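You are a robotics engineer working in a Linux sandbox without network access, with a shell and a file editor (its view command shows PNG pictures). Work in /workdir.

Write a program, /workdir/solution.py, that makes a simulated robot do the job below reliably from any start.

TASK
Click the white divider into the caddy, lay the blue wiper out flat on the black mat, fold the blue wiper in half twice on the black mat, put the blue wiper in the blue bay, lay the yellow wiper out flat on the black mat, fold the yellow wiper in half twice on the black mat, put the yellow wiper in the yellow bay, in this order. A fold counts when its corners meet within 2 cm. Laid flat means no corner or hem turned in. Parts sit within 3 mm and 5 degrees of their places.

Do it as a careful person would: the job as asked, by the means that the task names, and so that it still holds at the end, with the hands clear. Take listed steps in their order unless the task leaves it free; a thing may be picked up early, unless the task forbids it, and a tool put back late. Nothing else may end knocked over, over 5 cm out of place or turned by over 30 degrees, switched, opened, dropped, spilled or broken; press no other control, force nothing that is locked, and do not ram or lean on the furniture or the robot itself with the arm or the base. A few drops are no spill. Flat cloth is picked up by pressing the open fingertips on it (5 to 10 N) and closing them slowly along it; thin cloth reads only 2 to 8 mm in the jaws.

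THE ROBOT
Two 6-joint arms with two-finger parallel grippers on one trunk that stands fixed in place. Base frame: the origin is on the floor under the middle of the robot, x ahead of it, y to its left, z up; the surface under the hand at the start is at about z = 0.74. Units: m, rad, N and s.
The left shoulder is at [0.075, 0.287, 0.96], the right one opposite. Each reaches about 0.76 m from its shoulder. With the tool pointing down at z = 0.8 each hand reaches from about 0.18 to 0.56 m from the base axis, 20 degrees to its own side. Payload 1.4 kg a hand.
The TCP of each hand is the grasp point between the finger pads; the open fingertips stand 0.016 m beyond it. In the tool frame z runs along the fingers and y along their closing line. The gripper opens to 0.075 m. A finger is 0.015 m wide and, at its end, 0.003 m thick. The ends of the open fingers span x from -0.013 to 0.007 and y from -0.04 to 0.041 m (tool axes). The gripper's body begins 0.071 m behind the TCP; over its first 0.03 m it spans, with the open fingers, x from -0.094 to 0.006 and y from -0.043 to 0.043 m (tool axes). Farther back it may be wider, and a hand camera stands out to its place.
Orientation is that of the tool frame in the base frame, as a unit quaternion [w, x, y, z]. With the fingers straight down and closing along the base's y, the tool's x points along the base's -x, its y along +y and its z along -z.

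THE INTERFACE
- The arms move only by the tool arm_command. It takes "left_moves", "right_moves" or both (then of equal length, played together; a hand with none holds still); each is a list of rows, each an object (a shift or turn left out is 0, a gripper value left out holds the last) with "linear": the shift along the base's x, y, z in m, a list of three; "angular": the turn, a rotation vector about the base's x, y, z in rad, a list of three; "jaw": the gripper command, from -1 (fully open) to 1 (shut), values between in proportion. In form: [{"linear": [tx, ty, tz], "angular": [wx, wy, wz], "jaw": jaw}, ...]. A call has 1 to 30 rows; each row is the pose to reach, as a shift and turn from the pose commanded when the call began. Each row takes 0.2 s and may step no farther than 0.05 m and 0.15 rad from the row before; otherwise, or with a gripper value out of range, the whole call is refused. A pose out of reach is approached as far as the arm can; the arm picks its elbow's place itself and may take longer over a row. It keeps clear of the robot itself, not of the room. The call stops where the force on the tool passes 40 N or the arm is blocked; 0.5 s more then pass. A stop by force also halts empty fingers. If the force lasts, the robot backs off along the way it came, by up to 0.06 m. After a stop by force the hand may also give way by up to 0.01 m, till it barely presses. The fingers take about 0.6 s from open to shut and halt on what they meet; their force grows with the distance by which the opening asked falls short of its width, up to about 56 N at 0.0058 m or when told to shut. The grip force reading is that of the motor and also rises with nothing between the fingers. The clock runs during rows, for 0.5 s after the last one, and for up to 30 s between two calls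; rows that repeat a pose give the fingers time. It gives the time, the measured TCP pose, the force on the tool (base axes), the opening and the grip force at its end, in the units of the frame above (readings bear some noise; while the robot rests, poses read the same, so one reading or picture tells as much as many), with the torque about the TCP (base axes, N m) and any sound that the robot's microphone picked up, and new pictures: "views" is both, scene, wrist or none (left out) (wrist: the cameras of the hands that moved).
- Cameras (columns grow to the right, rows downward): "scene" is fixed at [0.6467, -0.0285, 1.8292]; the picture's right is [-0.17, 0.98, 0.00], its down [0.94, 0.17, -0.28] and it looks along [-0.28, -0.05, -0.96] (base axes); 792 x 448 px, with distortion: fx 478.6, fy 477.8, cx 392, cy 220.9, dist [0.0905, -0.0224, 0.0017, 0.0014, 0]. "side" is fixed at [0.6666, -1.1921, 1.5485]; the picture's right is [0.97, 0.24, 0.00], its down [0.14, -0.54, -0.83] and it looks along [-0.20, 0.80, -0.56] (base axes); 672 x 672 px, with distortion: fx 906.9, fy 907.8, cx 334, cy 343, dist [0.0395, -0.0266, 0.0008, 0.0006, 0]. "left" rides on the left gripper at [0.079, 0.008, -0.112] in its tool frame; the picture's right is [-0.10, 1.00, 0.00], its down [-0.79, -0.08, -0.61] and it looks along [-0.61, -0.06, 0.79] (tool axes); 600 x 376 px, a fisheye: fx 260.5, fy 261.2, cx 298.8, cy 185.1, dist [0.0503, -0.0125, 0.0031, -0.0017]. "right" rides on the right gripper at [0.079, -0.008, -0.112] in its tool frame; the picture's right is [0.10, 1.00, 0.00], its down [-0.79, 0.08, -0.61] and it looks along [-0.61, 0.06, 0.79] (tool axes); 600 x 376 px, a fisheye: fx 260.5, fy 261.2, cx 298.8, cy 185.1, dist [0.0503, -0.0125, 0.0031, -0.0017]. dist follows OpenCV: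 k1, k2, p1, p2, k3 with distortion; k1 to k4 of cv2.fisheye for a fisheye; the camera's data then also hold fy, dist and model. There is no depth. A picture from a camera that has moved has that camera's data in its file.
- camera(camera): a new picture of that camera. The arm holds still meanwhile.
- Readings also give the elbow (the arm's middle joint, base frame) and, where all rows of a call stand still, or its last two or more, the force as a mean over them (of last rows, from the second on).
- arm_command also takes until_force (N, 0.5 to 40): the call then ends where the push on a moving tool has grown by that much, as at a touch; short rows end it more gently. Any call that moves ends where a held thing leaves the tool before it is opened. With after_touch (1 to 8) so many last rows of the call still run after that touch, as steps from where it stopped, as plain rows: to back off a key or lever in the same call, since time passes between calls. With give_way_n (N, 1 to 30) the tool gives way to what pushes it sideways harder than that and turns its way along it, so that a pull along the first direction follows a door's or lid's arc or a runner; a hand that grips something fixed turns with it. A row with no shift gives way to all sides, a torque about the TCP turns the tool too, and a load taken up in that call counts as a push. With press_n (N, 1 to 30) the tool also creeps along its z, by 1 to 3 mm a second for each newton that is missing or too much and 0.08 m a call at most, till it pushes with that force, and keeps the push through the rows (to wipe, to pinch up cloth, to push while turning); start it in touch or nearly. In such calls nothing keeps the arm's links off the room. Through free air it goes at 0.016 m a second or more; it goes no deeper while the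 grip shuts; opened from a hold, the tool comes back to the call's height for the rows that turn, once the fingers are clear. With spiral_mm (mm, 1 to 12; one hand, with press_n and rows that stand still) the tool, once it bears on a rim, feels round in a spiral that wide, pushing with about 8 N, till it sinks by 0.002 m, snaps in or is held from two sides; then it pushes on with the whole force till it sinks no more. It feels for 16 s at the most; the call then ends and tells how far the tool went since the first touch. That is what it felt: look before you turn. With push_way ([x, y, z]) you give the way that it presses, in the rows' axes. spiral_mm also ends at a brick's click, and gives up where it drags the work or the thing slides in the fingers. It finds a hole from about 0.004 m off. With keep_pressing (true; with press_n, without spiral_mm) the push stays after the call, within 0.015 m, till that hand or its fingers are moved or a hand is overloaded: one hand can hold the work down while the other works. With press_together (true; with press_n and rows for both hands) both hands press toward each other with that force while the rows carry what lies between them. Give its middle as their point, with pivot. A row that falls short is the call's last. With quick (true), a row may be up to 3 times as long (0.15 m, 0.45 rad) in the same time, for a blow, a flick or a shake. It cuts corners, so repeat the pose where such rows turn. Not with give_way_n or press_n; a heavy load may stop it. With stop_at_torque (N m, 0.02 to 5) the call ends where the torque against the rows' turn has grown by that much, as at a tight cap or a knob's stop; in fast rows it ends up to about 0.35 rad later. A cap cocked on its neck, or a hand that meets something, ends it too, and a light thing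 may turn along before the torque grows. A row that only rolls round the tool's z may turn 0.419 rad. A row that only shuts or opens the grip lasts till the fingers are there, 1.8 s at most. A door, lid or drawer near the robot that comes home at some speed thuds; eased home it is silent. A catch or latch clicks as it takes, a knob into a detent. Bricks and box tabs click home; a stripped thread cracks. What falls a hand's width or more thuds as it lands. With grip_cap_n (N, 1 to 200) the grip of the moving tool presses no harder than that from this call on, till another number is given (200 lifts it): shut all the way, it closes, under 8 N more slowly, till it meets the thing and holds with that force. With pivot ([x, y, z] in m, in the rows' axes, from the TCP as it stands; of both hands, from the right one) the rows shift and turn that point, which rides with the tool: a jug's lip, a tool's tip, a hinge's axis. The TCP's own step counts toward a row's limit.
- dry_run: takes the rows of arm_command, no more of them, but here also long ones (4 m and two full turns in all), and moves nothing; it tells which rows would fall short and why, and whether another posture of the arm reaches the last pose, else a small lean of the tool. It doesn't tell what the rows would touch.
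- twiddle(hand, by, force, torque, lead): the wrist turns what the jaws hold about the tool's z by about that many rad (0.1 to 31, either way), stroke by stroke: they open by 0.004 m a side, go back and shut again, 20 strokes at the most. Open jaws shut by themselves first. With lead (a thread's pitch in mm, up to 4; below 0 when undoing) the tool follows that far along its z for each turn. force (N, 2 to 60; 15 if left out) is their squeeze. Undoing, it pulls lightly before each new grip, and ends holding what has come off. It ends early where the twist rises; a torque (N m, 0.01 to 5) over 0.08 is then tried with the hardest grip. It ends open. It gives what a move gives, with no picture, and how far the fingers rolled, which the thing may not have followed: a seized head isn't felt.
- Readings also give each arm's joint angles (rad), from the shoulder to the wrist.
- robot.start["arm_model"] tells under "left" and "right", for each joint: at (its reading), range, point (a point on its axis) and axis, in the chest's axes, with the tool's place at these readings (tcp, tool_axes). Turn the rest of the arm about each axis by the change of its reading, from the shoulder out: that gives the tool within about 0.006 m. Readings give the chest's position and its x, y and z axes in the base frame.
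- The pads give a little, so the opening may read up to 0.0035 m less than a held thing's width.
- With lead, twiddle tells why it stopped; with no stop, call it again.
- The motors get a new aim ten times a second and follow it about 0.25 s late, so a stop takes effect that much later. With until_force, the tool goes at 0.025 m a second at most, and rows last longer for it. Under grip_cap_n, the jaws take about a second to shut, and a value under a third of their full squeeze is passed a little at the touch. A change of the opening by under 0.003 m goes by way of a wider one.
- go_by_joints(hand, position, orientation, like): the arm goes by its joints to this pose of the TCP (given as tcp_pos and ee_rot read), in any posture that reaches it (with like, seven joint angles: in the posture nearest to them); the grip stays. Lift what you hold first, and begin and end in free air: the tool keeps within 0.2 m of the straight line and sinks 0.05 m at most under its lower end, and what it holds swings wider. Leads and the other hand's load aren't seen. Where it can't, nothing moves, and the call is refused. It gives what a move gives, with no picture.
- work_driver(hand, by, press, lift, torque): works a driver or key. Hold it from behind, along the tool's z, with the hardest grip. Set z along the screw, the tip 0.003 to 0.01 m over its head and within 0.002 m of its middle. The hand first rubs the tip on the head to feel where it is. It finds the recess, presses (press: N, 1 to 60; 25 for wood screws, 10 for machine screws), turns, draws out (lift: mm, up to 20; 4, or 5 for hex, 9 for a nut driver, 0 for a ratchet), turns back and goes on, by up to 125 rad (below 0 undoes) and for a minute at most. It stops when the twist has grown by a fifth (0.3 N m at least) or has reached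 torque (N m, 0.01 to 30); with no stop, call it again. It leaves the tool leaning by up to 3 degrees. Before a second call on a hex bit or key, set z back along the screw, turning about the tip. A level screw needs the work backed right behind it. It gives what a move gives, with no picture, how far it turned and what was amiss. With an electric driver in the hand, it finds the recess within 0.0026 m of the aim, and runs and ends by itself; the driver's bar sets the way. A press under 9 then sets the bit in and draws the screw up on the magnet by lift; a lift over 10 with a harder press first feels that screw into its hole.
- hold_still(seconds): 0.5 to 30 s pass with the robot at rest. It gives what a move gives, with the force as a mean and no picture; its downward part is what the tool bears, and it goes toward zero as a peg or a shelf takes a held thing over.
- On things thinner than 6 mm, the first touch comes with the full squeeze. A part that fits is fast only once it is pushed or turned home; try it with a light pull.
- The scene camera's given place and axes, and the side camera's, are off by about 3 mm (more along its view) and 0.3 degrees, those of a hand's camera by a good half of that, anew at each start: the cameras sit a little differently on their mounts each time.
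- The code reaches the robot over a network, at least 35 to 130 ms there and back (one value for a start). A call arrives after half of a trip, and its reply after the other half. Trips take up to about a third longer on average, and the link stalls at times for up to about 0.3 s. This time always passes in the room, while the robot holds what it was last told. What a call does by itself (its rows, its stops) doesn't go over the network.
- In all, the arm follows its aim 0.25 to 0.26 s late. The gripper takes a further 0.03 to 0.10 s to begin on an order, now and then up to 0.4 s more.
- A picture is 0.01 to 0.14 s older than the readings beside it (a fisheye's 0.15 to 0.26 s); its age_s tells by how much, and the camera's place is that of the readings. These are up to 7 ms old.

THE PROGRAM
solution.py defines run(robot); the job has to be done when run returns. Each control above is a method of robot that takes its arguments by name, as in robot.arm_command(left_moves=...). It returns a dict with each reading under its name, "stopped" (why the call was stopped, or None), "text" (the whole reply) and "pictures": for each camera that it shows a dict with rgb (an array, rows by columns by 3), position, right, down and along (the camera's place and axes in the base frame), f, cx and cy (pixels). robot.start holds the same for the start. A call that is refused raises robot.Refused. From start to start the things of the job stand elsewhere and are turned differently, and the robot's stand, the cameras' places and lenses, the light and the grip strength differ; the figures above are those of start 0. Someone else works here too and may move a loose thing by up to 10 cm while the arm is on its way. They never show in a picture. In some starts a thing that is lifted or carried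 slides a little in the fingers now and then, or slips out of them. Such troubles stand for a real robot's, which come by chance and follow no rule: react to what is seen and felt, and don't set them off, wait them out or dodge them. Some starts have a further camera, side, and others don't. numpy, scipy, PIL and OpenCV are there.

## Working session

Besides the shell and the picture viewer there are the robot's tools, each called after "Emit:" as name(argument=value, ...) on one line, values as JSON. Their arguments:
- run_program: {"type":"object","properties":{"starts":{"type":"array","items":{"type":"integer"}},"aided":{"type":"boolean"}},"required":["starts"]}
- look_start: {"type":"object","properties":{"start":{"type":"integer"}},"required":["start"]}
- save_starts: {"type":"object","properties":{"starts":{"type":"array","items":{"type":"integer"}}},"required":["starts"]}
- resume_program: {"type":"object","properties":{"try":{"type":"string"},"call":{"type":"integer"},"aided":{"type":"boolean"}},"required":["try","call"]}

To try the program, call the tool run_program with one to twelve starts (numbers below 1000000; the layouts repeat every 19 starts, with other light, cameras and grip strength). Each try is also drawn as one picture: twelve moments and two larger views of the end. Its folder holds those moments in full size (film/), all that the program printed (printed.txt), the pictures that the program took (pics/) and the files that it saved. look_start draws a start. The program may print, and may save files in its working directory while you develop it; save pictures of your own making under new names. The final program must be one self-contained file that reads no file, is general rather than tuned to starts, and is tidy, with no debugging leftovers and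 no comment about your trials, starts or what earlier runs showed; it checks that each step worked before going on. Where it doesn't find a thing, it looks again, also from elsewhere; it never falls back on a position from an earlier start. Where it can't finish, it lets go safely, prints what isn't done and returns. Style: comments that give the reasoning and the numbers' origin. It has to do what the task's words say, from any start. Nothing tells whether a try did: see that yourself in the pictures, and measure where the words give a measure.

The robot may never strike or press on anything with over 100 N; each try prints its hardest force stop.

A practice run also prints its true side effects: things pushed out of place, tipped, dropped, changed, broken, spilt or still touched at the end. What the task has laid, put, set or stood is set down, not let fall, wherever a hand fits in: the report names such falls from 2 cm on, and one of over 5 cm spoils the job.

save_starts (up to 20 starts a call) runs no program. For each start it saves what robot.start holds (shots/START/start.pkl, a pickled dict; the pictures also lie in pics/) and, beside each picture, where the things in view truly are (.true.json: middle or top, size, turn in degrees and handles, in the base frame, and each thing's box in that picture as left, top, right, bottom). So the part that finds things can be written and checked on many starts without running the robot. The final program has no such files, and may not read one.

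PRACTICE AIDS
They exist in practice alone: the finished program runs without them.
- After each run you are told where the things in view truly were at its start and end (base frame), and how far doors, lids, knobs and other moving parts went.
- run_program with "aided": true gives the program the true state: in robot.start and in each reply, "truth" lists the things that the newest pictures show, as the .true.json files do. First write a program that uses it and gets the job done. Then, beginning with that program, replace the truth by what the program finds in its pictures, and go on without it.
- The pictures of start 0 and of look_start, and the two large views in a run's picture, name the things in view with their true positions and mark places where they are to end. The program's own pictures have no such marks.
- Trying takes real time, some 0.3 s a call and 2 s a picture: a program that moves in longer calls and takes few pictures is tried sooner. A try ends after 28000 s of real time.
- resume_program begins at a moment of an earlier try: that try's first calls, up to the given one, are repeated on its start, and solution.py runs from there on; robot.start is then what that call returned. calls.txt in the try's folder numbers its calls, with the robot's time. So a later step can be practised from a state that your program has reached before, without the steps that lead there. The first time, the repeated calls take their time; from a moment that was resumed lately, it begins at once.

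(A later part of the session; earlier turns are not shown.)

```bash
cd /workdir; cat parts/60_outline.py parts/70_handling.py
```

```text
# ----------------------------------------------------------------------------------------------
# Seeing a wiper: a square of stiffish cloth, known by its colour and read by its outline.
# ----------------------------------------------------------------------------------------------

WIPER_SIDE, PLY = 0.285, 0.0025


def hue(view, colour):
    """How much of the colour each point has: in grey levels, and as 1 for cloth, 0 for the mat."""
    red, _, blue = np.moveaxis(cv2.GaussianBlur(view.rgb, (0, 0), 1), -1, 0)
    tint, usual = (blue - red, 0.44) if colour == "blue" else (red - blue, 0.66)
    return tint, tint / (blue + red + 20) / usual


def cloth_mask(view, colour):
    """Where a top view shows the colour, with the border halfway through the lens's blur."""
    tint, share = hue(view, colour)
    rough, blur = share > 0.57, round(0.003 / view.pitch)
    border = morph(rough, cv2.MORPH_GRADIENT, blur)
    full = cv2.dilate(tint, np.ones((2 * blur + 5,) * 2))
    return np.where(border, tint > 0.45 * full, rough) & view.seen


class Corner:
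    """A corner of an outline, with the directions in which its two edges leave it."""

    def __init__(self, points, index):
        # The edges are read from 6 to 24 mm off the corner, where the lens has not rounded them.
        edges = [points[(index + s * np.arange(3, 13)) % len(points)] for s in (1, -1)]
        self.ahead, self.back = (unit(np.polyfit(np.arange(10), e, 1)[0]) for e in edges)
        self.index, self.tip = index, points[index]
        self.angle = (heading(self.back) - heading(self.ahead)) % 360
        self.inward = heading(self.ahead) + self.angle / 2
        normals = np.cross(UP, [self.ahead, self.back])
        offsets = [(e - self.tip) @ n for e, n in zip(edges, normals)]
        beyond = np.linalg.lstsq(normals, np.mean(offsets, 1), rcond=0.2)[0]
        self.tip = self.tip + beyond
        # A corner of the cloth itself is square and pointed; the end of a pleat is round.
        self.doubt = (((self.angle - 90) / 22) ** 2 + (max(norm(beyond) - 0.002, 0) / 0.003) ** 2
                      + (np.std(offsets, 1).max() / 0.0008) ** 2)


class Outline:
    """What shows of a wiper from above."""

    STEP = 0.002

    def __init__(self, view, mask):
        self.view, self.mask = view, mask
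        self.share = mask.sum() * (view.pitch / WIPER_SIDE) ** 2  # 1 when it lies flat
        self.middle = view.points[mask].mean(0)
        self.depth = cv2.distanceTransform(mask.astype(np.uint8), cv2.DIST_L2, 5) * view.pitch
        contours, _ = cv2.findContours(mask.astype(np.uint8), cv2.RETR_EXTERNAL,
                                       cv2.CHAIN_APPROX_NONE)
        ring = gaussian_filter1d(view.place(max(contours, key=len)), 1.5, axis=0, mode="wrap")
        way = np.cumsum(norm(ring - np.roll(ring, 1, axis=0), axis=1))
        self.points = np.column_stack([np.interp(np.arange(0, way[-1], self.STEP), way, axis,
                                                 period=way[-1]) for axis in ring.T])
        ahead, back = (np.roll(self.points, s, axis=0) - self.points for s in (-8, 8))
        self.bend = wrap(heading(ahead.T) - heading(-back.T))  # anticlockwise: above 0 if convex
        peaks = (self.bend == maximum_filter1d(self.bend, 15, mode="wrap")) & (self.bend > 35)
        self.corners = [Corner(self.points, index) for index in np.flatnonzero(peaks)]

    @classmethod
    def find(cls, cam, bench, colour):
        """The wiper-sized patch of the colour nearest to the mat, outside the caddy, or None."""
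        low, high = BENCH_LOW, BENCH_HIGH
        for pitch in (0.003, 0.001):
            view = TopView(cam, low, high, MAT_Z + PLY, pitch)
            mask = cloth_mask(view, colour) & (depth_inside(bench.caddy_outline(), view.points) < 0)
            _, labels = cv2.connectedComponents(morph(mask, cv2.MORPH_OPEN, 2).astype(np.uint8))
            shares = np.bincount(labels.ravel())[1:] * (pitch / WIPER_SIDE) ** 2
            sized = 1 + np.flatnonzero((shares > 0.08) & (shares < 1.2))
            distances = [norm(view.points[labels == label].mean(0) - bench.mat) for label in sized]
            if min(distances, default=1) > 0.6:  # beyond that, it is somebody else's cloth
                return None
            patch = labels == sized[np.argmin(distances)]
            low, high = view.points[patch].min(0) - 0.06, view.points[patch].max(0) + 0.06
        return cls(view, binary_fill_holes(patch))

    def hull(self, point):
        """The convex outline round this one and a further point."""
        cells = self.view.cell(np.vstack([self.points, point])).round().astype(np.int32)
        mask = cv2.fillConvexPoly(np.zeros(self.mask.shape, np.uint8), cv2.convexHull(cells), 1)
        return Outline(self.view, mask > 0)

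    def hems(self):
        """(doubt, corner, next corner) for stretches that may be a whole hem, likeliest first."""
        found = []
        for first, second in itertools.permutations(self.corners, 2):
            steps = (second.index - first.index) % len(self.points)
            short = WIPER_SIDE - steps * self.STEP  # waves take up some of its length
            if -0.03 < short < 0.15:
                bend = np.roll(self.bend, -first.index)[10:steps - 9]
                kinks = (min(bend.min(), 0) / 30) ** 2 + (max(bend.max(), 0) / 60) ** 2
                found.append((first.doubt + second.doubt + kinks + (short / 0.06) ** 2,
                              first, second))
        return sorted(found, key=lambda hem: hem[0])


class Quad:
    """The four-cornered figure that a spread or folded wiper's outline makes.

    Its corners run anticlockwise: near right, far right, far left, near left.
    """

    def __init__(self, outline):
        points = outline.points
        middle, size, angle = cv2.minAreaRect(points[:, :2].astype(np.float32))
        corners = np.roll(rectangle(at(middle, points[0, 2]), *size, angle),
                          round(angle / 90), axis=0)
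        for _ in range(2):
            corners = np.array([meeting(points, corner, corners[[i - 1, i - 3]] - corner,
                                        (0.022, 0.07))  # far enough off to skip a turned-in tip
                                for i, corner in enumerate(corners)])
        self.corners, self.middle = corners, corners.mean(0)
        edges = np.roll(corners, -1, axis=0) - corners
        self.sides = norm(edges, axis=1)
        self.shear = (norm(corners[2] - corners[0]) - norm(corners[3] - corners[1])) / 2 ** 0.5
        self.angle = np.average(wrap(heading(edges.T) - [0, 90, 180, 270]), weights=self.sides)
        apart = norm(points[:, None] - corners, axis=-1)
        self.outs = self.angle + np.array([-135, -45, 45, 135])
        outs = np.array([toward(out) for out in self.outs])
        reach, aside = points @ outs.T, points @ np.cross(UP, outs).T
        self.diagonals = np.ptp(reach[:, :2], axis=0)  # from tip to tip
        # The outline's width 5 mm short of each tip: 15 mm with blur, twice that if turned in.
        self.bluntness = np.ma.array(aside, mask=reach < reach.max(0) - 0.005).ptp(0).filled()
        # A bent corner falls short of where the middle parts of its two hems would meet.
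        self.unbent = [meeting(points, corner, corners[[i - 1, i - 3]] - corner, (0.06, 0.2))
                       for i, corner in enumerate(corners)]
        self.tucks = (self.unbent * outs).sum(1) - reach.max(0)
        self.waviness = np.abs(depth_inside(corners, points[apart.min(1) > 0.025])).max(initial=0)


def meeting(points, corner, ways, span):
    """Where two edges meet that leave about corner in these directions, read over span from it."""
    normals, offsets = [], []
    for along in map(unit, ways):
        across = np.cross(UP, along)
        s, t = (points - corner) @ along, (points - corner) @ across
        near = (s > span[0]) & (s < span[1]) & (np.abs(t) < 0.8 * s)
        slope, offset = np.polyfit(s[near], t[near], 1) if near.sum() > 9 else (0, 0)
        normals.append(across - np.clip(slope, -0.5, 0.5) * along)
        offsets.append(offset)
    return corner + np.linalg.lstsq(normals, offsets, rcond=None)[0]


def corner_in(cam, colour, guess, out):
    """The tip of the cloth's corner that points in the heading out, within 6 cm of guess."""
    view = TopView(cam, guess - 0.06, guess + 0.06, MAT_Z + PLY, 0.001)
    _, share = hue(view, colour)  # in a hand's shadow it falls to a third
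    points = view.points[morph((share > 0.33) & view.seen, cv2.MORPH_OPEN, 1)]
    need(len(points) > 100, "it has been moved")
    return points[np.argsort(points @ toward(out))[-3:]].mean(0)


# ----------------------------------------------------------------------------------------------
# Handling cloth with the fingertips.
# ----------------------------------------------------------------------------------------------

PINCH = 0.04  # the least opening that gathers a ridge tall enough to hold
MARGIN = 0.016  # nearer to a hem, a closing finger slides off it
HOVER = 0.07  # from here a hand's camera sees both the cloth and enough landmarks
BITE = 0.028  # of a hem, this much makes a loop that holds, yet springs flat when let go
RELEASE = 0.028  # let go this high, a held hem has room to uncurl; the rest lies already
BETWEEN_HANDS = np.array([0.435, -0.03, MAT_Z])  # here they can face each other clear of the trunk


class Scoop:
    """A grip on an edge: one finger pins the cloth, the other sweeps the edge up against it."""

    def __init__(self, pin, out, yaw, tilt, bite, roll):
        self.pin, self.out, self.yaw, self.tilt = pin, out, yaw, tilt
        self.gap = bite + 0.012
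        self.shut = pin, tool(yaw, tilt)
        self.open = pin + toward(out) * self.gap / 2, lean(self.shut[1], out, roll)


class Handling:
    """The moves from which a wiper's steps are made."""

    def __init__(self, work, colour):
        self.work, self.arms, self.bench, self.colour = work, work.arms, work.bench, colour
        self.hand = work.arms.hand
        self.outline = self.other = self.doubted = None
        self.missed = []  # where scoops have come up empty

    def see(self):
        for cam in self.work.viewpoints("left"):
            self.outline = Outline.find(cam, self.bench, self.colour)
            self.other = Outline.find(cam, self.bench, "yellow") if self.colour == "blue" else None
            if self.outline:
                return self.outline
        raise Trouble("it is nowhere to be seen")

    def on_mat(self, wish, length, width):
        """The place nearest to wish for a piece this size: on the mat, clear of the other wiper."""
        places = TopView.grid(wish - [0.005, 0.25, 0], wish + 0.25, MAT_Z, 0.005).reshape(-1, 3)
        corners = places[:, None] + rectangle(np.zeros(3), length, width, 0)
        lack = np.maximum(0.02 - depth_inside(self.bench.mat_outline, corners).min(1), 0)
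        if self.other:
            apart = np.abs(self.other.points[::4, :2] - places[:, None, :2])
            lack += 0.5 * np.maximum(0.04 - (apart - (length / 2, width / 2)).max(-1).min(-1), 0)
        return places[np.argmin(norm(places - wish, axis=1) + 6 * lack)]

    def lies_on_mat(self, quad):
        return depth_inside(self.bench.mat_outline, quad.corners).min() > 0.002

    def surface(self, point):
        return at(point, self.bench.ground(point) + PLY / 2)

    def still_there(self, cam, point):
        """Whether a hand's camera shows the cloth round a point as the outline has it."""
        view = TopView(cam, point - 0.04, point + 0.04, self.outline.view.z, 0.001)
        expected = sample(self.outline.mask.astype(np.float32), self.outline.view.cell(view.points))
        _, found = hue(view, self.colour)  # in the hand's shadow it falls to a third
        missing, extra = (morph(wrong & view.seen, cv2.MORPH_OPEN, 3).sum() / (view.seen.sum() + 1)
                          for wrong in ((found < 0.2) & (expected > 0.5),
                                        (found > 0.6) & (expected < 0.5)))
        print("TEST still", round(missing, 2), round(extra, 2))
        # Seen aslant, a heap also covers ground behind it. If the next overview shows the wiper
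        # where it was, the alarm is not believed again.
        unmoved = self.doubted is not None and norm(self.doubted - self.outline.middle) < 0.004
        if unmoved or (missing < 0.1 and extra < 0.2):
            return True
        self.doubted = self.outline.middle
        return False

    def touch(self, poses, gap, force, marks=(), hovering=None):
        """Set the open fingertips on the cloth and press; a hovering hand stops 1 cm over it.

        Where marks gives a hand a corner and its heading, the hand keeps its distance from that
        corner as its own camera shows it, which is three times as sharp as the scene camera.
        """
        arms, poses = self.arms, dict(poses)
        over = {name: self.hand[name].leaning(tip + HOVER * UP, turn)
                for name, (tip, turn) in poses.items()}
        need(arms.travel(over, gap=gap, views="wrist"), "a hand could not get there")
        for name, (tip, turn) in poses.items():
            cam = arms.look(name)
            need(self.outline is None or self.still_there(cam, tip), "it has been moved")
            if name in marks:
                offs = [at(corner_in(cam, self.colour, corner, out) - corner, 0)
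                        for corner, out in listed(marks[name])]
                DEBUG("mark", self, cam, name, listed(marks[name]), offs)
                poses[name] = tip + np.clip(offs, -0.012, 0.012).mean(0), turn
        down = {name: [self.hand[name].leaning(tip + (z + 0.003 * (name == hovering)) * UP, turn)
                       for z in (0.02, 0.014, 0.008)] for name, (tip, turn) in poses.items()}
        if not arms.move(down, speed=0.06):
            self.missed += [tip for tip, _ in poses.values()]
            raise Trouble("a hand was blocked")
        arms.stay([name for name in poses if name != hovering], [None] * 6, press_n=force)

    def pinch(self, poses, marks=()):
        """Gather a ridge of flat cloth, pressing with the 5 to 10 N that the task advises."""
        self.touch(poses, PINCH, 7, marks)
        DEBUG("pinching", self, poses)
        self.arms.stay(poses, [PINCH * 2 / 3, PINCH / 3, 0, 0], press_n=7)
        self.tighten(poses)
        DEBUG("pinched", self, poses)
        self.check_grip(poses)

    def scoop(self, grips):
        arms, rows = self.arms, {}
        self.touch({name: grip.open for name, grip in grips.items()},
                   {name: grip.gap for name, grip in grips.items()}, 8)
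        DEBUG("pressed", self, grips)
        for name, grip in grips.items():
            tip, turn = arms.commanded[name]
            # The hand follows by nearly half the closing, so that the pinning finger stays put.
            rows[name] = [(tip - toward(grip.out) * 0.45 * (grip.gap - gap), turn, gap)
                          for gap in (*np.linspace(grip.gap, 0, 6)[1:], 0)]
        arms.play(rows, press_n=8)
        self.tighten(grips)
        DEBUG("scooped", self, grips)
        self.missed += [grip.pin for name, grip in grips.items() if not self.holds(name)]
        self.check_grip(grips)

    def tighten(self, names):
        """Fingers that rub on the mat may halt early, too weak to hold: they shut once more."""
        halted = [name for name in names if self.arms.squeeze(name) < 14]
        if halted and not self.arms.stay(halted, [max(map(self.arms.gap, halted)) + 0.004, 0, 0]):
            self.arms.stay(halted, [0, 0])  # a call that is cut short leaves them open

    def holds(self, name):
        """Shut on a ridge of cloth the jaws read 2 mm, and under 0.5 mm on nothing."""
        return self.arms.gap(name) > 0.0005

    def check_grip(self, names):
        need(all(map(self.holds, names)), "it is not in the fingers")

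    def carry(self, ways, **options):
        need(self.arms.move(ways, **options), "a hand could not go on")
        self.check_grip(ways)

    def let_go(self, names, gap=0.05):
        self.arms.stay(names, [gap / 2, gap, gap])
        self.arms.rise(names, 0.05)

    def withdraw(self, name):
        """Draw leaning fingers back along themselves, so that they lift no cloth."""
        tip, turn = self.arms.commanded[name]
        self.arms.glide({name: (tip - turn.apply([0, 0, 0.07]), turn)}, speed=0.06)

    def put_down(self):
        """Lower whatever a hand still holds to the bench, and free the hands."""
        arms = self.arms
        poses = {name: arms.where(name) for name in HANDS}
        busy = [name for name in HANDS if norm(poses[name][0] - PARKED[name][0]) > 0.05]
        holding = [name for name in busy if arms.gap(name) < 0.02
                   and poses[name][0][2] > TABLE_Z + 0.03]
        if holding:
            shift = self.bench.mat[0] - 0.07 - np.mean([poses[name][0][0] for name in holding])
            arms.move({name: self.hand[name].leaning(at(tip + [shift, 0, 0], MAT_Z + 0.015),
                                                     tool(tool_angles(turn)[0], 15))
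                       for name, (tip, turn) in poses.items() if name in holding}, speed=0.1)
        shut = [name for name in busy if arms.gap(name) < 0.02]
        if shut and not holding:
            arms.rise(shut, 0.02)  # opened while they press, the fingers would ruck the cloth
        if shut:
            arms.stay(shut, [0.02, 0.04, 0.04])
        if busy:
            arms.rise(busy, HOVER)

    def trail(self, name, drop):
        """Lift what one hand holds till it hangs free, and lay it out toward that hand's side."""
        hand, middle = self.hand[name], self.on_mat(BETWEEN_HANDS, WIPER_SIDE, WIPER_SIDE)

        def path(*stations):
            places = [middle + [0, aside * SIDE[name], height] for aside, height in stations]
            return {name: [hand.pose(place, hand.bearing(place), 10) for place in places]}

        self.arms.rise([name], 0.06)
        self.carry(path((-0.03, 0.2), (-0.1, drop + 0.02)), rest=5)
        DEBUG("shaken", self)
        self.carry(path((-0.08, drop - 0.08), (0.13, 0.04), (0.16, RELEASE)), speed=0.1)
        self.let_go([name])

    def drag(self, ways, speed=0.05):
        """Push pressed cloth along: it clings to the pads more than to the mat."""
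        sunk = {name: (self.arms.where(name)[0] - way[0][0]) * UP for name, way in ways.items()}
        self.arms.move({name: [(tip + sunk[name], turn) for tip, turn in way[1:]]
                        for name, way in ways.items()}, speed=speed, press_n=3, rest=1)

    def slide(self, ways, gap=0.005, marks=()):
        self.touch({name: way[0] for name, way in ways.items()}, gap, 5, marks)
        self.drag(ways)
        self.arms.rise(ways, HOVER)

    def along(self, name, path):
        """Poses for sliding along a path, with the hand as it points from its shoulder."""
        yaw = self.hand[name].bearing(np.mean(path, 0))
        # The camera stands 10 cm behind the fingertips: near the trunk it is turned aside.
        aside = np.degrees(np.arccos(np.clip((np.min(path, 0)[0] - CLEAR_OF_TRUNK) / 0.1, 0, 1)))
        if abs(yaw) < aside:
            yaw = aside * SIDE[name] * (1 if yaw * SIDE[name] > 15 else -1)
        return [self.hand[name].pose(self.surface(place), yaw, 10) for place in path]

    def turn(self, middle, goal, spots, angle, gap=0.03):
        """Slide the whole wiper round by angle and its middle to goal, with a hand on each spot.

        Spread fingers pass the turn on best. But side by side the wrists need 15 cm, so on
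        spots closer than that they lean apart, and then only shut fingers both touch.
        """
        angle, ways = angle + np.clip(angle, -3, 3), {}  # the cloth stays 3 degrees behind
        close = norm(spots[0] - spots[1]) < 0.15
        for name, spot in zip(HANDS, spots):
            hand, shares = self.hand[name], np.linspace(0, 1, 7)
            path = [self.surface(mix(middle, goal, share) + spun(spot - middle, share * angle))
                    for share in shares]
            yaw, roll = (0, 12 * SIDE[name]) if close else (hand.bearing(np.mean(path, 0)), 0)
            ways[name] = [hand.leaning(place, tool(yaw + (share - 0.5) * angle, 10, roll))
                          for place, share in zip(path, shares)]
        self.slide(ways, 0.005 if close else gap)
```

```bash
cd /workdir; cat parts/75_flat.py
```

```text
class LayFlat(Handling):
    """Hang the wiper from the two ends of a hem, draw it out over the mat, and smooth it."""

    HEMS = ([2, 1], [3, 0])  # the far and the near one, by the left and right hand's corners
    DIAGONALS = ([2, 0], [3, 1])
    TUCK = 0.012  # blur takes 4 mm off a tip, and a bend of 50 degrees, as pressing leaves, 8 mm

    def __init__(self, work, colour):
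        super().__init__(work, colour)
        self.place = None
        self.best_share = 0
        self.gripped = self.HEMS[0]
        self.tried = []  # outward headings of the hems that have been hung to no avail
        self.curled = None  # the hem that has to be drawn out next
        self.unrolled = self.oriented = False
        self.passes = self.rehangs = self.retouches = self.ironings = self.squarings = 0

    def run(self, rounds):
        for _ in rounds:
            quad = Quad(self.see())
            self.place = self.on_mat(BETWEEN_HANDS, WIPER_SIDE + 0.03, WIPER_SIDE + 0.01)
            print("TEST quad", round(self.outline.share, 3), (quad.sides * 1e3).round(), (quad.bluntness * 1e3).round(), round(quad.waviness * 1e3), round(quad.angle), round(quad.shear * 1e3), (quad.tucks * 1e3).round(), round((quad.diagonals[0] - quad.diagonals[1]) * 1e3))
            try:
                # A stroke would iron a large dog-ear in for good; hanging, it mostly falls open.
                if (self.outline.share < 0.85 or quad.waviness > 0.025
                        or (quad.bluntness.max() > 0.056 and self.rehangs < 2)):
                    self.spread()
                elif self.smooth(quad):
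                    return
            except Trouble as trouble:
                print(f"Laying the {self.colour} wiper flat: {trouble}; trying again.")
                self.put_down()
        raise Trouble("it does not lie flat")

    def spread(self):
        """Hang it from the likeliest hem, or first tow that hem to where both hands reach it."""
        self.curled, self.unrolled, self.oriented = None, False, False
        self.retouches = self.ironings = self.squarings = 0
        self.rehangs += self.outline.share > 0.85
        if self.outline.share > self.best_share + 0.08:
            self.best_share, self.tried = self.outline.share, []
        options = []
        for doubt, first, second in self.outline.hems()[:6]:
            held, out = self.hem_grips(first, second), heading(second.tip - first.tip) - 90
            effort = 6 if not held else sum(grip.tilt + 80 - abs(yaw)
                                            for grip, yaw, _ in held.values()) / 70
            repeats = sum(abs(wrap(out - before)) < 45 for before in self.tried)
            options.append((doubt + effort + 7 * repeats, first, second, held, out))
        for _, first, second, held, out in sorted(options, key=lambda option: option[0]):
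            if held:
                turned = self.hang(held) - out
            elif norm(self.outline.middle - self.place) < 0.1 and abs(wrap(out, 180)) > 30:
                turned = self.swivel(-wrap(out, 180))
            else:
                turned = self.tow(first, second)
            if turned is not None:
                self.tried = [before + turned for before in self.tried + [out] * bool(held)]
                break
        else:
            self.fetch()
        self.missed.clear()

    def fetch(self):
        """With no corner to be had, lift it by any fold and trail it across the mat."""
        outline = self.outline
        name = min(HANDS, key=lambda name: norm(self.hand[name].base - outline.middle))
        hand = self.hand[name]
        inner = outline.view.points[outline.depth > 0.5 * min(outline.depth.max(), 0.05)]
        spot = self.surface(inner[norm(inner - mix(self.place, hand.base, 0.3), axis=1).argmin()])
        print("TEST fetch", name, spot)
        self.pinch({name: hand.pose(spot, hand.bearing(spot), 10)})
        self.trail(name, 0.3)

    def smooth(self, quad):
        """Whether the opened wiper lies flat and square. If not, it gets the stroke it needs.

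        The limits start near the camera's resolution and widen with each stroke that they cause.
        """
        bent = np.maximum(quad.tucks - 0.006, 0)  # this shortens a side too, but needs ironing
        short = WIPER_SIDE - (quad.sides + bent + np.roll(bent, -1)).min()
        slack = max(short, quad.waviness - 0.003) > 0.009 + 0.002 * (self.passes + self.rehangs)
        if self.unrolled and not slack:
            self.curled, self.unrolled = None, False
        if not self.curled and (slack or abs(quad.angle) > 10 or not self.lies_on_mat(quad)):
            self.passes, self.retouches = self.passes + 1, self.retouches + 1
            self.curled = self.HEMS[norm(quad.corners - self.place, axis=1).argmax() in (0, 3)]
        if self.retouches > 4 or (self.unrolled and short > 0.022):
            self.spread()
        elif self.curled:
            self.draw_out(quad)
        elif not self.oriented and self.orient(quad):
            self.curled = self.HEMS[0]  # turning leaves a ruck, which drawing it nearer takes out
        elif quad.tucks.max() > self.TUCK + 0.001 * self.ironings and self.ironings < 3:
            self.ironings += 1
            self.iron(quad, quad.tucks.argmax())
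        elif abs(quad.shear - 0.004) > 0.008 + 0.002 * self.squarings and self.squarings < 3:
            self.squarings += 1
            self.square(quad, quad.shear - 0.004)  # 4 mm are due to the stiffer diagonal
        else:
            if quad.tucks.max() > 0.015:
                print(f"A corner of the {self.colour} wiper stays bent.")
            return True
        return False

    def draw_out(self, quad):
        """A hem that has been gripped tends to roll under. Stroked outward it would roll on, so
        the cloth is first drawn away from it, and it is drawn taut only if slack is left."""
        drawn = self.HEMS[1 - self.HEMS.index(self.curled)]
        away = unit(quad.middle - quad.corners[self.curled].mean(0))
        beyond = (quad.middle - self.place) @ away
        if self.unrolled:
            square = rectangle(quad.middle, WIPER_SIDE, WIPER_SIDE, quad.angle)
            shift = (quad.corners - square)[drawn].mean(0) - max(0.006, beyond - 0.02) * away
            self.stroke(quad, self.curled, square + shift)
        else:
            middle = self.place + np.clip(beyond + 0.035, 0.01, 0.05) * away
            self.stroke(quad, drawn, rectangle(middle, WIPER_SIDE + 0.005, WIPER_SIDE + 0.005, 0))
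        self.unrolled = not self.unrolled

    def orient(self, quad):
        """Give it a quarter turn if the folds need that, and tell whether they did.

        The cloth is stiffer along one diagonal, which therefore lies a little longer. The second
        fold keeps the plies in line best with that one ending at the far left.
        """
        self.oriented = True
        if quad.diagonals[0] > quad.diagonals[1] + 0.001:
            return False
        self.swivel(100 if self.gripped == self.HEMS[0] else -100, 0.13, 0.005)
        self.gripped = [2, 3]  # on the left, they end under the other plies
        return True

    def iron(self, quad, i):
        """Flatten a corner that stands up or is hooked under. Pressed from above, it would fold in.

        So one hand comes at it from inside, at half its height, which tips a standing one outward.
        The other draws the cloth away from it, while the first goes along and sinks onto it: the
        mat holds a hooked tip back and unrolls it. Then it is pressed, and the cloth drawn back.
        """
        ironing, drawing = HANDS if i in (2, 3) else HANDS[::-1]
        arms, inward = self.arms, -toward(quad.outs[i])
        spot = quad.unbent[i] + quad.tucks[i] * inward  # here the pads just cover the bend
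        left_over = np.clip((self.place - quad.middle) @ inward - 0.01, -0.02, 0.03)
        # The first 25 mm of the drawing hand only take up the give of the arm and of the weave.
        lines = {ironing: spot + np.outer((0.025, 0.04, left_over), inward),
                 drawing: quad.corners[i - 2] + np.outer((-0.07, -0.045, -0.01), inward)}
        ways = {name: self.along(name, line) for name, line in lines.items()}
        print("TEST iron", i, round(quad.tucks[i] * 1e3))
        self.touch({name: way[0] for name, way in ways.items()}, 0.005, 5, hovering=ironing)
        self.drag({drawing: ways[drawing][:2]})
        tip, turn = arms.commanded[ironing]
        arms.glide({ironing: (tip - 0.033 * inward, turn)}, speed=0.04)
        DEBUG("iron1", self, ironing)
        self.drag({ironing: ways[ironing][:2], drawing: ways[drawing][1:]}, speed=0.04)
        arms.stay([ironing], [None] * 8, press_n=8)
        DEBUG("iron2", self, ironing)
        arms.rise([drawing], HOVER)
        self.drag({ironing: ways[ironing][1:]})
        arms.rise([ironing], HOVER)

    def square(self, quad, shear):
        """The weave shears easily and stays so: stretch the shorter diagonal."""
        pair = self.DIAGONALS[int(shear > 0)]
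        fixed = pair[pair[1] in self.gripped]
        # Some of it springs back, and an arm that draws inward falls short of its aim.
        extra = abs(shear) + (0.017 if fixed in self.HEMS[0] else 0.007)
        self.stroke(quad, pair, mix(quad.corners[fixed], quad.corners, 1 + extra / 2 / WIPER_SIDE))

    def stroke(self, quad, pair, goals):
        """Slide two corners to their goals; a curled one is pressed well behind its curl."""
        paths, marks = {}, {}
        for name, i in zip(HANDS, pair):
            curled = i in self.gripped or quad.bluntness[i] > 0.024 or quad.tucks[i] > self.TUCK
            spot = quad.corners[i] - (0.045 if curled else 0.024) * toward(quad.outs[i])
            shift = at(goals[i] - quad.corners[i], 0)
            # Rubbing on the mat, the soft arm stays behind by up to a centimetre.
            shift += unit(shift) * min(0.003 + norm(shift), 0.01)
            paths[name] = self.along(name, [spot, spot + shift])
            marks[name] = quad.corners[i], quad.outs[i]
        print("TEST smooth", pair, ((goals - quad.corners)[pair, :2] * 1e3).round().tolist())
        self.slide(paths, marks=marks)

    def corner_grips(self, name, corner, tilts=(10, 20, 30)):
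        """The scoops with which a hand can take a corner: over either edge, or over its tip.

        Rolled by 2 degrees, the sweeping finger stands a ply lower than the other. After a miss
        it stands lower still, and the bite is longer, so that the cloth buckles more readily.
        """
        misses = sum(norm(pin - corner.tip) < 0.06 for pin in self.missed)
        if misses >= 3:
            return
        for skew, aside in ((-45, -MARGIN), (0, 0), (45, MARGIN)):
            out, bite = corner.inward + 180 + skew, BITE + 0.008 * (misses + (skew == 0))
            pin = self.surface(corner.tip - toward(out) * bite + toward(out + 90) * aside)
            sweep = pin + toward(out) * (bite + 0.02)
            if (self.bench.ground(sweep) < self.bench.ground(pin)
                    or self.other and norm(self.other.points - sweep, axis=1).min() < 0.01):
                continue  # the sweeping finger would catch on the mat's edge or the other wiper
            for yaw, least in itertools.product((wrap(out + 90), wrap(out - 90)), tilts):
                tilt = self.hand[name].least_tilt(pin + toward(out) * 0.033, yaw, least)
                if tilt is not None:
                    yield Scoop(pin, out, yaw, tilt, bite, 2 + 2 * misses)

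    def hem_grips(self, first, second):
        """For each hand (scoop, yaw once spread, distance along the hem), or None."""
        ends = sorted([(first, first.inward - 45), (second, second.inward + 45)],
                      key=lambda end: -end[0].tip[1])
        if ends[0][0].tip[1] - ends[1][0].tip[1] < 0.1:
            return None
        options = [[(grip, wrap(grip.yaw - hem - 90 * SIDE[name]),
                     (grip.pin - corner.tip) @ toward(hem))
                    for grip in self.corner_grips(name, corner)
                    if -1 < wrap(grip.yaw - hem) * SIDE[name] < 91]
                   for name, (corner, hem) in zip(HANDS, ends)]
        pairs = [pair for pair in itertools.product(*options)
                 if hands_apart(grip.shut for grip, _, _ in pair)]
        # Hands that face each other hold the cloth in its own plane, so it hangs without pleats.
        # A grip over the very tip comes last, since it may bend that tip for good.
        best = min(pairs, default=None, key=lambda pair: sum(
            grip.tilt + np.interp(abs(yaw), (0, 45, 90), (90, 120, 0)) for grip, yaw, _ in pair))
        return best and dict(zip(HANDS, best))

    def hang(self, held):
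        """Lift it free and draw it out over the mat; gives the heading of the held hem's side."""
        grips = {name: grip for name, (grip, _, _) in held.items()}
        left, right = (grips[name].pin for name in HANDS)
        far = np.cross(left - right, self.outline.middle - right)[2] > 0
        way = toward(0 if far else 180)
        drop = WIPER_SIDE - 0.02  # what hangs below the fingertips
        end = self.place + way * (drop - WIPER_SIDE / 2 + 0.015)

        def path(*stations):
            return {name: [self.hand[name].leaning(
                end + toward(90 * SIDE[name]) * (WIPER_SIDE / 2 - used) - way * back + UP * height,
                tool(yaw, 10)) for back, height in stations]
                for name, (_, yaw, used) in held.items()}

        print("TEST hang", [(round(yaw), round(grip.tilt)) for grip, yaw, _ in held.values()])
        self.scoop(grips)
        self.carry({name: self.hand[name].leaning(grip.pin + 0.05 * UP, grip.shut[1])
                    for name, grip in grips.items()}, speed=0.1)
        above = (end - self.outline.middle) @ way
        self.carry(path((above, 0.15), (above, drop + 0.03), (drop + 0.04, drop + 0.012)),
                   speed=0.1, rest=4)
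        DEBUG("hung", self)
        self.carry(path((drop - 0.02, drop - 0.016), (0.03, 0.04), (0, RELEASE)), speed=0.08)
        self.let_go(HANDS)
        self.curled = self.gripped = self.HEMS[int(way[0] < 0)]
        return heading(way)

    def swivel(self, angle, radius=0.1, gap=0.03):
        """Turn it where it lies, pressing at the two ends of a line through its middle."""
        outline = self.outline
        inner = outline.view.points[outline.depth > 0.6 * min(outline.depth.max(), 0.04)]
        spots = [inner[norm(inner - outline.middle - side * radius * toward(90 - angle / 2),
                            axis=1).argmin()] for side in (1, -1)]
        print("TEST swivel", round(angle))
        self.turn(outline.middle, self.place, spots, angle, gap)
        return angle

    def tow(self, first, second):
        """Tow it by one corner, so that the hem trails across the mat between the hands.

        Gives the angle by which that has turned it, or None if neither corner is within reach.
        """
        options, middle = [], self.outline.middle
        goals = TopView.grid(self.place - 0.15, self.place + 0.151, MAT_Z, 0.03).reshape(-1, 3)
        for (corner, other), name in itertools.product(((first, second), (second, first)), HANDS):
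            # The middle follows like a trailer, whose angle to the course dies away on a tractrix.
            pull, length = heading(corner.tip - middle), norm(corner.tip - middle) + 0.03
            askew = wrap(heading((goals - corner.tip).T) - pull)
            turns = askew - 2 * np.degrees(np.arctan(np.tan(np.radians(askew / 2)) * np.exp(
                -norm(goals - corner.tip, axis=1) / length)))
            ends = goals - [length * toward(pull + turn) for turn in turns]
            # In degrees by which the hem ends askew; 2 mm off the place count as one.
            costs = (np.abs(wrap(heading(corner.tip - other.tip) + turns - 90, 180))
                     + 500 * norm(ends - self.place, axis=1) + 2 * np.maximum(abs(askew) - 60, 0))
            for grip in self.corner_grips(name, corner, (10,)):
                for i in np.argsort(costs)[:25]:
                    tilt = self.hand[name].least_tilt(goals[i], grip.yaw + turns[i])
                    if tilt is not None:
                        skew = abs(wrap(grip.out - corner.inward - 180))
                        options.append((costs[i] + grip.tilt + (tilt - skew) / 2, name, grip,
                                        goals[i], turns[i]))
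                        break
        if not options:
            return None
        _, name, grip, goal, turn = min(options, key=lambda option: option[0])
        print("TEST tow", name, round(grip.yaw), round(grip.tilt), goal[:2], round(turn))
        self.scoop({name: grip})
        self.carry({name: [self.hand[name].pose(mix(grip.pin, goal, share ** 2) + 0.02 * UP,
                                                grip.yaw + share * turn)
                           for share in np.linspace(0, 1, 4)]}, speed=0.1)
        self.let_go([name])
        return turn
```

```bash
cd /workdir; cat parts/80_fold.py parts/85_stow.py; grep -h "TEST strip" runs/296_start*/log.txt
```

```text
class Fold(Handling):
    """Both folds, from one grip on the middles of the side hems.

    Lifted by these, the wiper's halves hang equally long and are drawn out on the mat as a strip.
    Then one hand lets go, and the other swings its end of the crease half a turn round the
    wiper's middle: that half of the strip rolls over like a cone and trails onto the other.
    So no finger comes near the corners, where a grip would shift the plies and curl them for good.
    """

    STUB = PINCH / 2 - 0.004  # how far the pinched ridge reaches beyond the fingertips' place

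    def run(self, leeway):
        tips = self.double(Quad(self.see()))
        self.swing(tips["right"], tips["left"], self.aim(tips["right"], leeway))
        self.check(leeway)

    def grip(self, name, place, angle=0.0):
        """The pose for a side hem, with the right wrist wound up for the swing that follows."""
        hand = self.hand[name]
        if name == "left":
            return hand.leaning(place, tool(angle - 90, 15))
        twist = np.clip(angle - 90 - hand.bearing(place), -108, 108)  # upright, it rolls farther
        return hand.leaning(place, tool(hand.bearing(place) + twist, -5))

    def double(self, quad):
        """The first fold. The right hand keeps its grip; gives where both held the crease."""
        DEBUG("flat", self, quad)
        crease = self.on_mat(BETWEEN_HANDS - [0.015, 0, 0], WIPER_SIDE / 2, WIPER_SIDE)
        crease[0] -= WIPER_SIDE / 4 - 0.01
        ends = {"left": [2, 3], "right": [0, 1]}
        middles = {name: quad.corners[ends[name]].mean(0) for name in HANDS}
        across = unit(middles["left"] - middles["right"])
        self.pinch({name: self.grip(name, self.surface(middle - SIDE[name] * MARGIN * across),
                                    heading(across) - 90) for name, middle in middles.items()},
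                   {name: [(quad.corners[i], quad.outs[i]) for i in ends[name]] for name in HANDS})
        # The hands part by 4 mm each, which keeps the crease taut against the arms' give.
        aside, drop = WIPER_SIDE / 2 - MARGIN + 0.004, WIPER_SIDE / 2 - 0.01

        def path(*stations):
            return {name: [self.grip(name, crease + [ahead, SIDE[name] * aside, height])
                           for ahead, height in stations] for name in HANDS}

        self.arms.rise(HANDS, 0.06, speed=0.08)
        self.carry(path((drop - 0.03, drop + 0.025), (drop + 0.12, drop + 0.02)), speed=0.08,
                   rest=4)
        DEBUG("hung1", self)
        self.carry(path((drop + 0.04, drop - 0.012), (drop - 0.02, drop - 0.04), (0.02, 0.014),
                        (0, 0.007)), speed=0.07, views="wrist")
        tips = {name: self.arms.look(name)["hand"][0] for name in HANDS}
        self.let_go(["left"], 0.035)
        self.work.park(["left"], views="scene")
        return tips

    def aim(self, held, leeway):
        """Check the first fold; gives where the held end has to go for the far corners to meet."""
        outline = Outline.find(self.arms.picture("scene"), self.bench, self.colour)
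        hidden = held - [self.STUB, MARGIN, 0]  # the corner under the hand
        quad = Quad(need(outline, "it is out of sight").hull(hidden))
        print("TEST strip", round(outline.share, 2), (quad.sides * 1e3).round(), (quad.bluntness * 1e3).round())
        need(quad.sides[1] < WIPER_SIDE + 0.018 + leeway and quad.bluntness[2] < 0.028 + 2 * leeway,
             "the corners of the first fold do not meet")
        right, left = quad.corners[1:3]
        ahead = heading(left - right) - 90
        # Any slack between fingers and corner is partly drawn out by the swing.
        length = mix((right - held) @ toward(ahead), WIPER_SIDE / 2 - self.STUB, 0.5)
        DEBUG("aim", self, right, left)
        DEBUG("fold1", self, "right")
        # The outline is that of the outer ply, and blurred: the tips lie some 7 mm inside it.
        return left - spun([length + 0.007, 0.01, 0], ahead)

    def swing(self, start, end, goal):
        """The second fold: the right hand goes from start round to end, and comes down at goal.

        It stays so low that the far corners trail on the mat, and leans the way they trail.
        """
        arms, hand = self.arms, self.hand["right"]
        ahead = heading(end - start) - 90
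        radius = norm(end - start) / 2 - 0.004  # a little slack, lest it drag the other half
        middle, first_yaw = at((start + end) / 2, MAT_Z), tool_angles(arms.where("right")[1])[0]

        def pose(angle, shift=0.0):
            height = np.interp(angle, [0, 20, 155, 180], [0.01, 0.05, 0.05, 0.018])
            out = np.sqrt(radius ** 2 - (height - 0.01) ** 2)
            place = (middle - self.STUB * toward(ahead) + shift
                     + spun([self.STUB * toward(angle)[0], -out, height], ahead + angle))
            yaw, tilt = mix(first_yaw, ahead + 90, angle / 180), mix(-5, 0, angle / 180)
            return hand.leaning(place, lean(tool(yaw, tilt), yaw + 90, 42 * min(angle / 90, 1)))

        self.carry({"right": [pose(angle) for angle in range(0, 136, 15)]}, speed=0.06,
                   views="wrist")
        arms.look("right")  # the readings' error has changed with the wrist's half turn
        shift = np.clip(at(goal - pose(180)[0], 0), -0.03, 0.03)
        print("TEST shift", (shift * 1e3).round())
        DEBUG("swung", self, goal)
        self.carry({"right": [pose(angle, shift) for angle in (150, 160, 170, 180)]}, speed=0.05,
                   rest=2)
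        DEBUG("down", self, "right")
        arms.stay(["right"], [0.012, 0.024, 0.024])
        self.withdraw("right")

    def check(self, leeway):
        """Only plies that stand out show from above, so the limits are under the task's 2 cm."""
        quad = Quad(self.see())
        DEBUG("fold2", self, quad)
        sides = quad.sides - [0, 0, 0.005, 0]  # the ridge that was held lengthens the left one
        need(sides.max() < WIPER_SIDE / 2 + 0.012 + leeway
             and quad.bluntness[2] < 0.028 + 2 * leeway and quad.waviness < 0.005 + leeway / 2
             and self.outline.share > 0.23, "its corners do not meet")



class ShakeOut(Handling):
    """Undo a poor fold: hung from a corner of its top ply, the wiper falls open."""

    def run(self):
        hand, quad = self.hand["left"], Quad(self.see())
        if self.outline.share > 0.7:
            return
        corner = quad.corners[2]  # after either fold, the far left one is the cloth's own
        spot = corner + 0.05 * unit(quad.middle - corner)
        self.pinch({"left": hand.pose(self.surface(spot) + PLY * UP, hand.bearing(spot), 10)})
        self.trail("left", WIPER_SIDE * 2 ** 0.5 - 0.05)


class Stow(Handling):
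    """Tow the folded wiper by its second crease over the caddy's wall: so it cannot fall open.

    Any grip from above holds only the upper plies, which then run ahead of the rest. So the
    left hand arches the crease, and the right one takes it from the side, one finger under it.
    """

    ROLL = 58  # of the right hand: any flatter, and its body would meet the mat
    HOLD = 0.027  # how far it reaches in over the crease
    GAP = 0.045  # so far open, its upper finger passes over the arch

    def __init__(self, work, colour):
        super().__init__(work, colour)
        self.crease = -90  # the heading in which the second crease lies from the wiper's middle
        self.bay = self.way = None

    def run(self):
        bench = self.bench
        for _ in range(10):
            cam = self.work.overview()
            bench.find_caddy(cam)
            self.bay, self.way = bench.bay(self.colour), wrap(bench.caddy_angle, 180) - 90
            self.outline, overhang = Outline.find(cam, bench, self.colour), self.overhang(cam)
            DEBUG("stow", self, cam, overhang)
            if not overhang and not self.outline:
                return bench.empty_bays.remove(self.colour)
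            try:
                if overhang:
                    self.free(overhang)
                elif self.line_up(Quad(self.outline)):
                    self.take(Quad(self.outline))
                    self.tow()
            except Trouble as trouble:
                print(f"Putting the {self.colour} wiper away: {trouble}; trying again.")
                self.put_down()
        raise Trouble("it is not inside its bay")

    def overhang(self, cam):
        """How far the cloth reaches back over the wall that it is towed across, or 0."""
        view = TopView(cam, self.bay - 0.25, self.bay + 0.25, CADDY_RIM_Z, 0.002)
        points = view.points[morph(cloth_mask(view, self.colour), cv2.MORPH_OPEN, 2)]
        back = (self.bay - points) @ toward(self.way) - CADDY_SIZE[1] / 2
        return back.max() if np.sum((back > 0.004) & (back < 0.01)) > 5 else 0

    def free(self, overhang):
        """Slide cloth that lies across the wall off it, to the side on which most of it lies."""
        wall, inside = -CADDY_SIZE[1] / 2, WIPER_SIDE / 2 - overhang
        stroke = (wall + inside - 0.04, 0.05) if inside > 0.06 else (wall - overhang + 0.02, -0.26)
        self.outline = None
        self.slide({"right": self.along("right", self.bay + np.outer(stroke, toward(self.way)))})

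    def line_up(self, quad):
        """Whether it lies before its bay with the crease ahead. If not, it is slid there."""
        self.crease += wrap(quad.angle - self.crease, 90)
        self.crease = self.way + wrap(self.crease - self.way)
        wall = self.bay - CADDY_SIZE[1] / 2 * toward(self.way)
        # Both hands have to reach it, and the right one needs 15 cm between crease and wall.
        y = np.clip(quad.middle[1], max(-0.02, wall[1] + 0.24), 0.1)
        leeway = 0.45 * (y - wall[1])  # the tow can make up for this much, and for 32 degrees
        place = np.array([np.clip(np.clip(quad.middle[0], wall[0] - leeway, wall[0] + leeway),
                                  0.34, 0.46), y, MAT_Z])
        angle = wrap(heading(wall - place) - self.crease)
        print("TEST stage", round(angle), quad.middle - place)
        if abs(angle) < 32 and norm(quad.middle - place) < 0.035:
            return True
        if quad.middle[1] < -0.12:  # out of the left hand's reach: draw it back by its tail
            tail = 0.04 * unit(place - quad.middle)
            self.slide({"right": self.along("right", [quad.middle + tail, place + tail])})
        else:
            spots = quad.middle + np.outer([0.065, -0.065], toward(90 - angle / 2))
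            self.turn(quad.middle, place, spots, angle)
            self.crease += angle
        return False

    def take(self, quad):
        arms, out = self.arms, toward(self.crease)
        edge = at(quad.corners[np.argsort(quad.corners @ out)[2:]].mean(0), MAT_Z)
        arching = [OPEN, 0.068, 0.061, 0.055]  # that raises the lowest ply by about 15 mm
        self.touch({"left": self.hand["left"].leaning(edge - self.HOLD * out + 3 * PLY * UP,
                                                      tool(self.crease, 32))}, OPEN, 7)
        arms.stay(["left"], arching[1:] + arching[-1:], press_n=7)
        under = self.reach_under(edge, out)
        DEBUG("under", self)
        if not under:
            self.withdraw("right")
        arms.stay(["left"], arching[-2::-1] + [OPEN], press_n=7)
        need(under, "the finger did not get under it")
        tip, turn = arms.commanded["right"]  # as the jaws shut, the lower finger is to stay put
        arms.play({"right": [(tip - turn.apply([0, (self.GAP - gap) / 2, 0]), turn, gap)
                             for gap in (*np.linspace(self.GAP, 0, 7)[1:], 0, 0)]})
        self.withdraw("left")
        self.work.park(["left"])
        DEBUG("scooped", self, ["right"])
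        print("TEST hold", (arms.where("right")[0] - edge) * 1e3)
        self.check_grip(["right"])

    def reach_under(self, edge, out):
        """Feel for the mat with the lower finger, then slide it in just clear, lest it dig in."""
        arms = self.arms
        _, turn = self.hand["right"].leaning(edge + 0.04 * (out + UP),
                                             tool(self.crease + 90, 0, -self.ROLL))
        start = edge + 0.03 * out + turn.apply([0, self.GAP / 2, 0])
        if not arms.travel({"right": self.hand["right"].leaning(start + 0.05 * (out + UP), turn)},
                           gap=self.GAP, views="wrist"):
            return False
        arms.look("right")
        if not arms.move({"right": [(start + height * UP, turn) for height in (0.023, 0.009)]},
                         speed=0.06):
            return False
        arms.stay(["right"], [None] * 6, press_n=2)
        tip, turn = arms.commanded["right"]
        inward = at(start - (0.028 + self.HOLD) * out - arms.where("right")[0], 0)
        return arms.glide({"right": [(tip + 0.004 * UP + way, turn) for way in (0, inward)]},
                          speed=0.03, rest=1)

    def tow(self):
        arms, bench, way = self.arms, self.bench, toward(self.way)

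        def pose(place, height, roll, crease=self.way):
            return self.hand["right"].leaning(at(place, CADDY_FLOOR_Z + height),
                                              tool(crease + 90, 0, -roll))

        # It swings round behind the hand like a trailer, on a Bezier curve that leaves along the
        # crease's heading and ends square to the wall.
        held, gate = arms.where("right")[0], self.bay - 0.15 * way
        reach = norm(gate - held) / 3
        knots = np.array([held, held + reach * toward(self.crease), gate - reach * way, gate])
        curve = [pose([(1 - t) ** 3, 3 * t * (1 - t) ** 2, 3 * t * t * (1 - t), t ** 3] @ knots,
                      0.03 + 0.03 * t ** 3, mix(self.ROLL, 50, t), mix(self.crease, self.way, t))
                 for t in np.linspace(0, 1, 8)]
        self.carry({"right": curve + [pose(gate + 0.04 * way, 0.07, 50)]}, speed=0.06,
                   views="wrist")
        self.crease = self.way
        cam = arms.look("right")
        _, _, fitted = fit_level(cam, bench.caddy_landmarks(cam["position"]), bench.caddy)
        print("TEST caddy", len(fitted))
        DEBUG("wall", self)
        # Over the wall, the hand rights itself, so that the crease can go nearly to the far wall.
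        stations = [(-0.03, 0.07, 40), (0.03, 0.045, 20), (0.056, 0.025, 20)]
        if len(fitted) < 20:  # of some 80 points: the caddy has been moved, so it is set down here
            stations = [(-0.11, 0.07, 20), (-0.11, 0.025, 20)]
        self.carry({"right": [pose(self.bay + ahead * way, *rest) for ahead, *rest in stations]},
                   speed=0.06, rest=2)
        DEBUG("in", self)
        arms.stay(["right"], [0.008, 0.016, 0.016])
        self.withdraw("right")


# ----------------------------------------------------------------------------------------------
# The job.
# ----------------------------------------------------------------------------------------------

def fold_neatly(work, colour):
    rounds = iter(range(45))  # four times what a heap needs: a tow, two hangs and some strokes
    # Each new fold wears the corners, so the limits widen from 12 mm toward the task's 2 cm.
    for leeway in (0, 0.003, 0.006, 0.006):
        LayFlat(work, colour).run(rounds)
        try:
            return Fold(work, colour).run(leeway)
        except Trouble as trouble:
            print(f"Folding the {colour} wiper: {trouble}; starting over.")
        shake = ShakeOut(work, colour)
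        for _ in range(3):
            shake.put_down()
            try:
                shake.run()
                break
            except Trouble as trouble:
                print(f"Unfolding the {colour} wiper: {trouble}.")
        shake.put_down()
    raise Trouble("its corners do not meet")


def run(robot):
    steps = [("click the divider in", lambda: DividerStep(work).run())]
    for colour in BAYS:
        steps += [(f"lay out and fold the {colour} wiper", lambda c=colour: fold_neatly(work, c)),
                  (f"put the {colour} wiper in its bay", lambda c=colour: Stow(work, c).run())]
    work = None
    try:
        work = Workplace(robot)
        while steps:
            steps[0][1]()
            print("Done:", steps.pop(0)[0])
    except (Trouble, robot.Refused) as trouble:
        print(f"Giving up: {trouble}. Not done: {'; '.join(name for name, _ in steps)}.")
        if work:
            Handling(work, None).put_down()
            work.park()
TEST strip 0.48 [145. 297. 145. 294.] [11. 20. 20. 19.]
TEST strip 0.44 [142. 286. 142. 289.] [11. 16. 18. 15.]
TEST strip 0.51 [138. 291. 147. 292.] [20. 18. 17. 17.]
TEST strip 0.5 [134. 285. 143. 291.] [17. 22. 20. 18.]
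TEST strip 0.48 [145. 292. 144. 293.] [10. 19. 20. 15.]
TEST strip 0.48 [143. 291. 144. 293.] [11. 15. 15. 15.]
TEST strip 0.46 [145. 281. 145. 292.] [10. 15. 19. 21.]
TEST strip 0.44 [144. 279. 143. 290.] [10. 17. 17. 17.]
TEST strip 0.36 [  4. 328. 144. 294.] [ 9. 55. 22. 21.]
TEST strip 0.5 [145. 290. 143. 289.] [10. 18. 18. 17.]
TEST strip 0.49 [144. 290. 144. 286.] [13. 22. 19. 15.]
TEST strip 0.5 [146. 290. 143. 292.] [11. 19. 19. 18.]
TEST strip 0.48 [143. 274. 141. 294.] [11. 17. 18. 17.]
TEST strip 0.51 [144. 284. 146. 290.] [11. 15. 16. 15.]
TEST strip 0.51 [145. 288. 143. 291.] [11. 17. 17. 15.]
TEST strip 0.5 [146. 288. 144. 292.] [11. 26. 18. 17.]
TEST strip 0.49 [145. 285. 142. 287.] [10. 20. 17. 16.]
TEST strip 0.5 [147. 290. 148. 290.] [11. 15. 15. 17.]
TEST strip 0.5 [146. 290. 144. 289.] [10. 18. 19. 17.]
TEST strip 0.52 [146. 291. 148. 291.] [11. 16. 13. 14.]
TEST strip 0.51 [138. 300. 146. 289.] [ 9. 32. 20. 15.]
```

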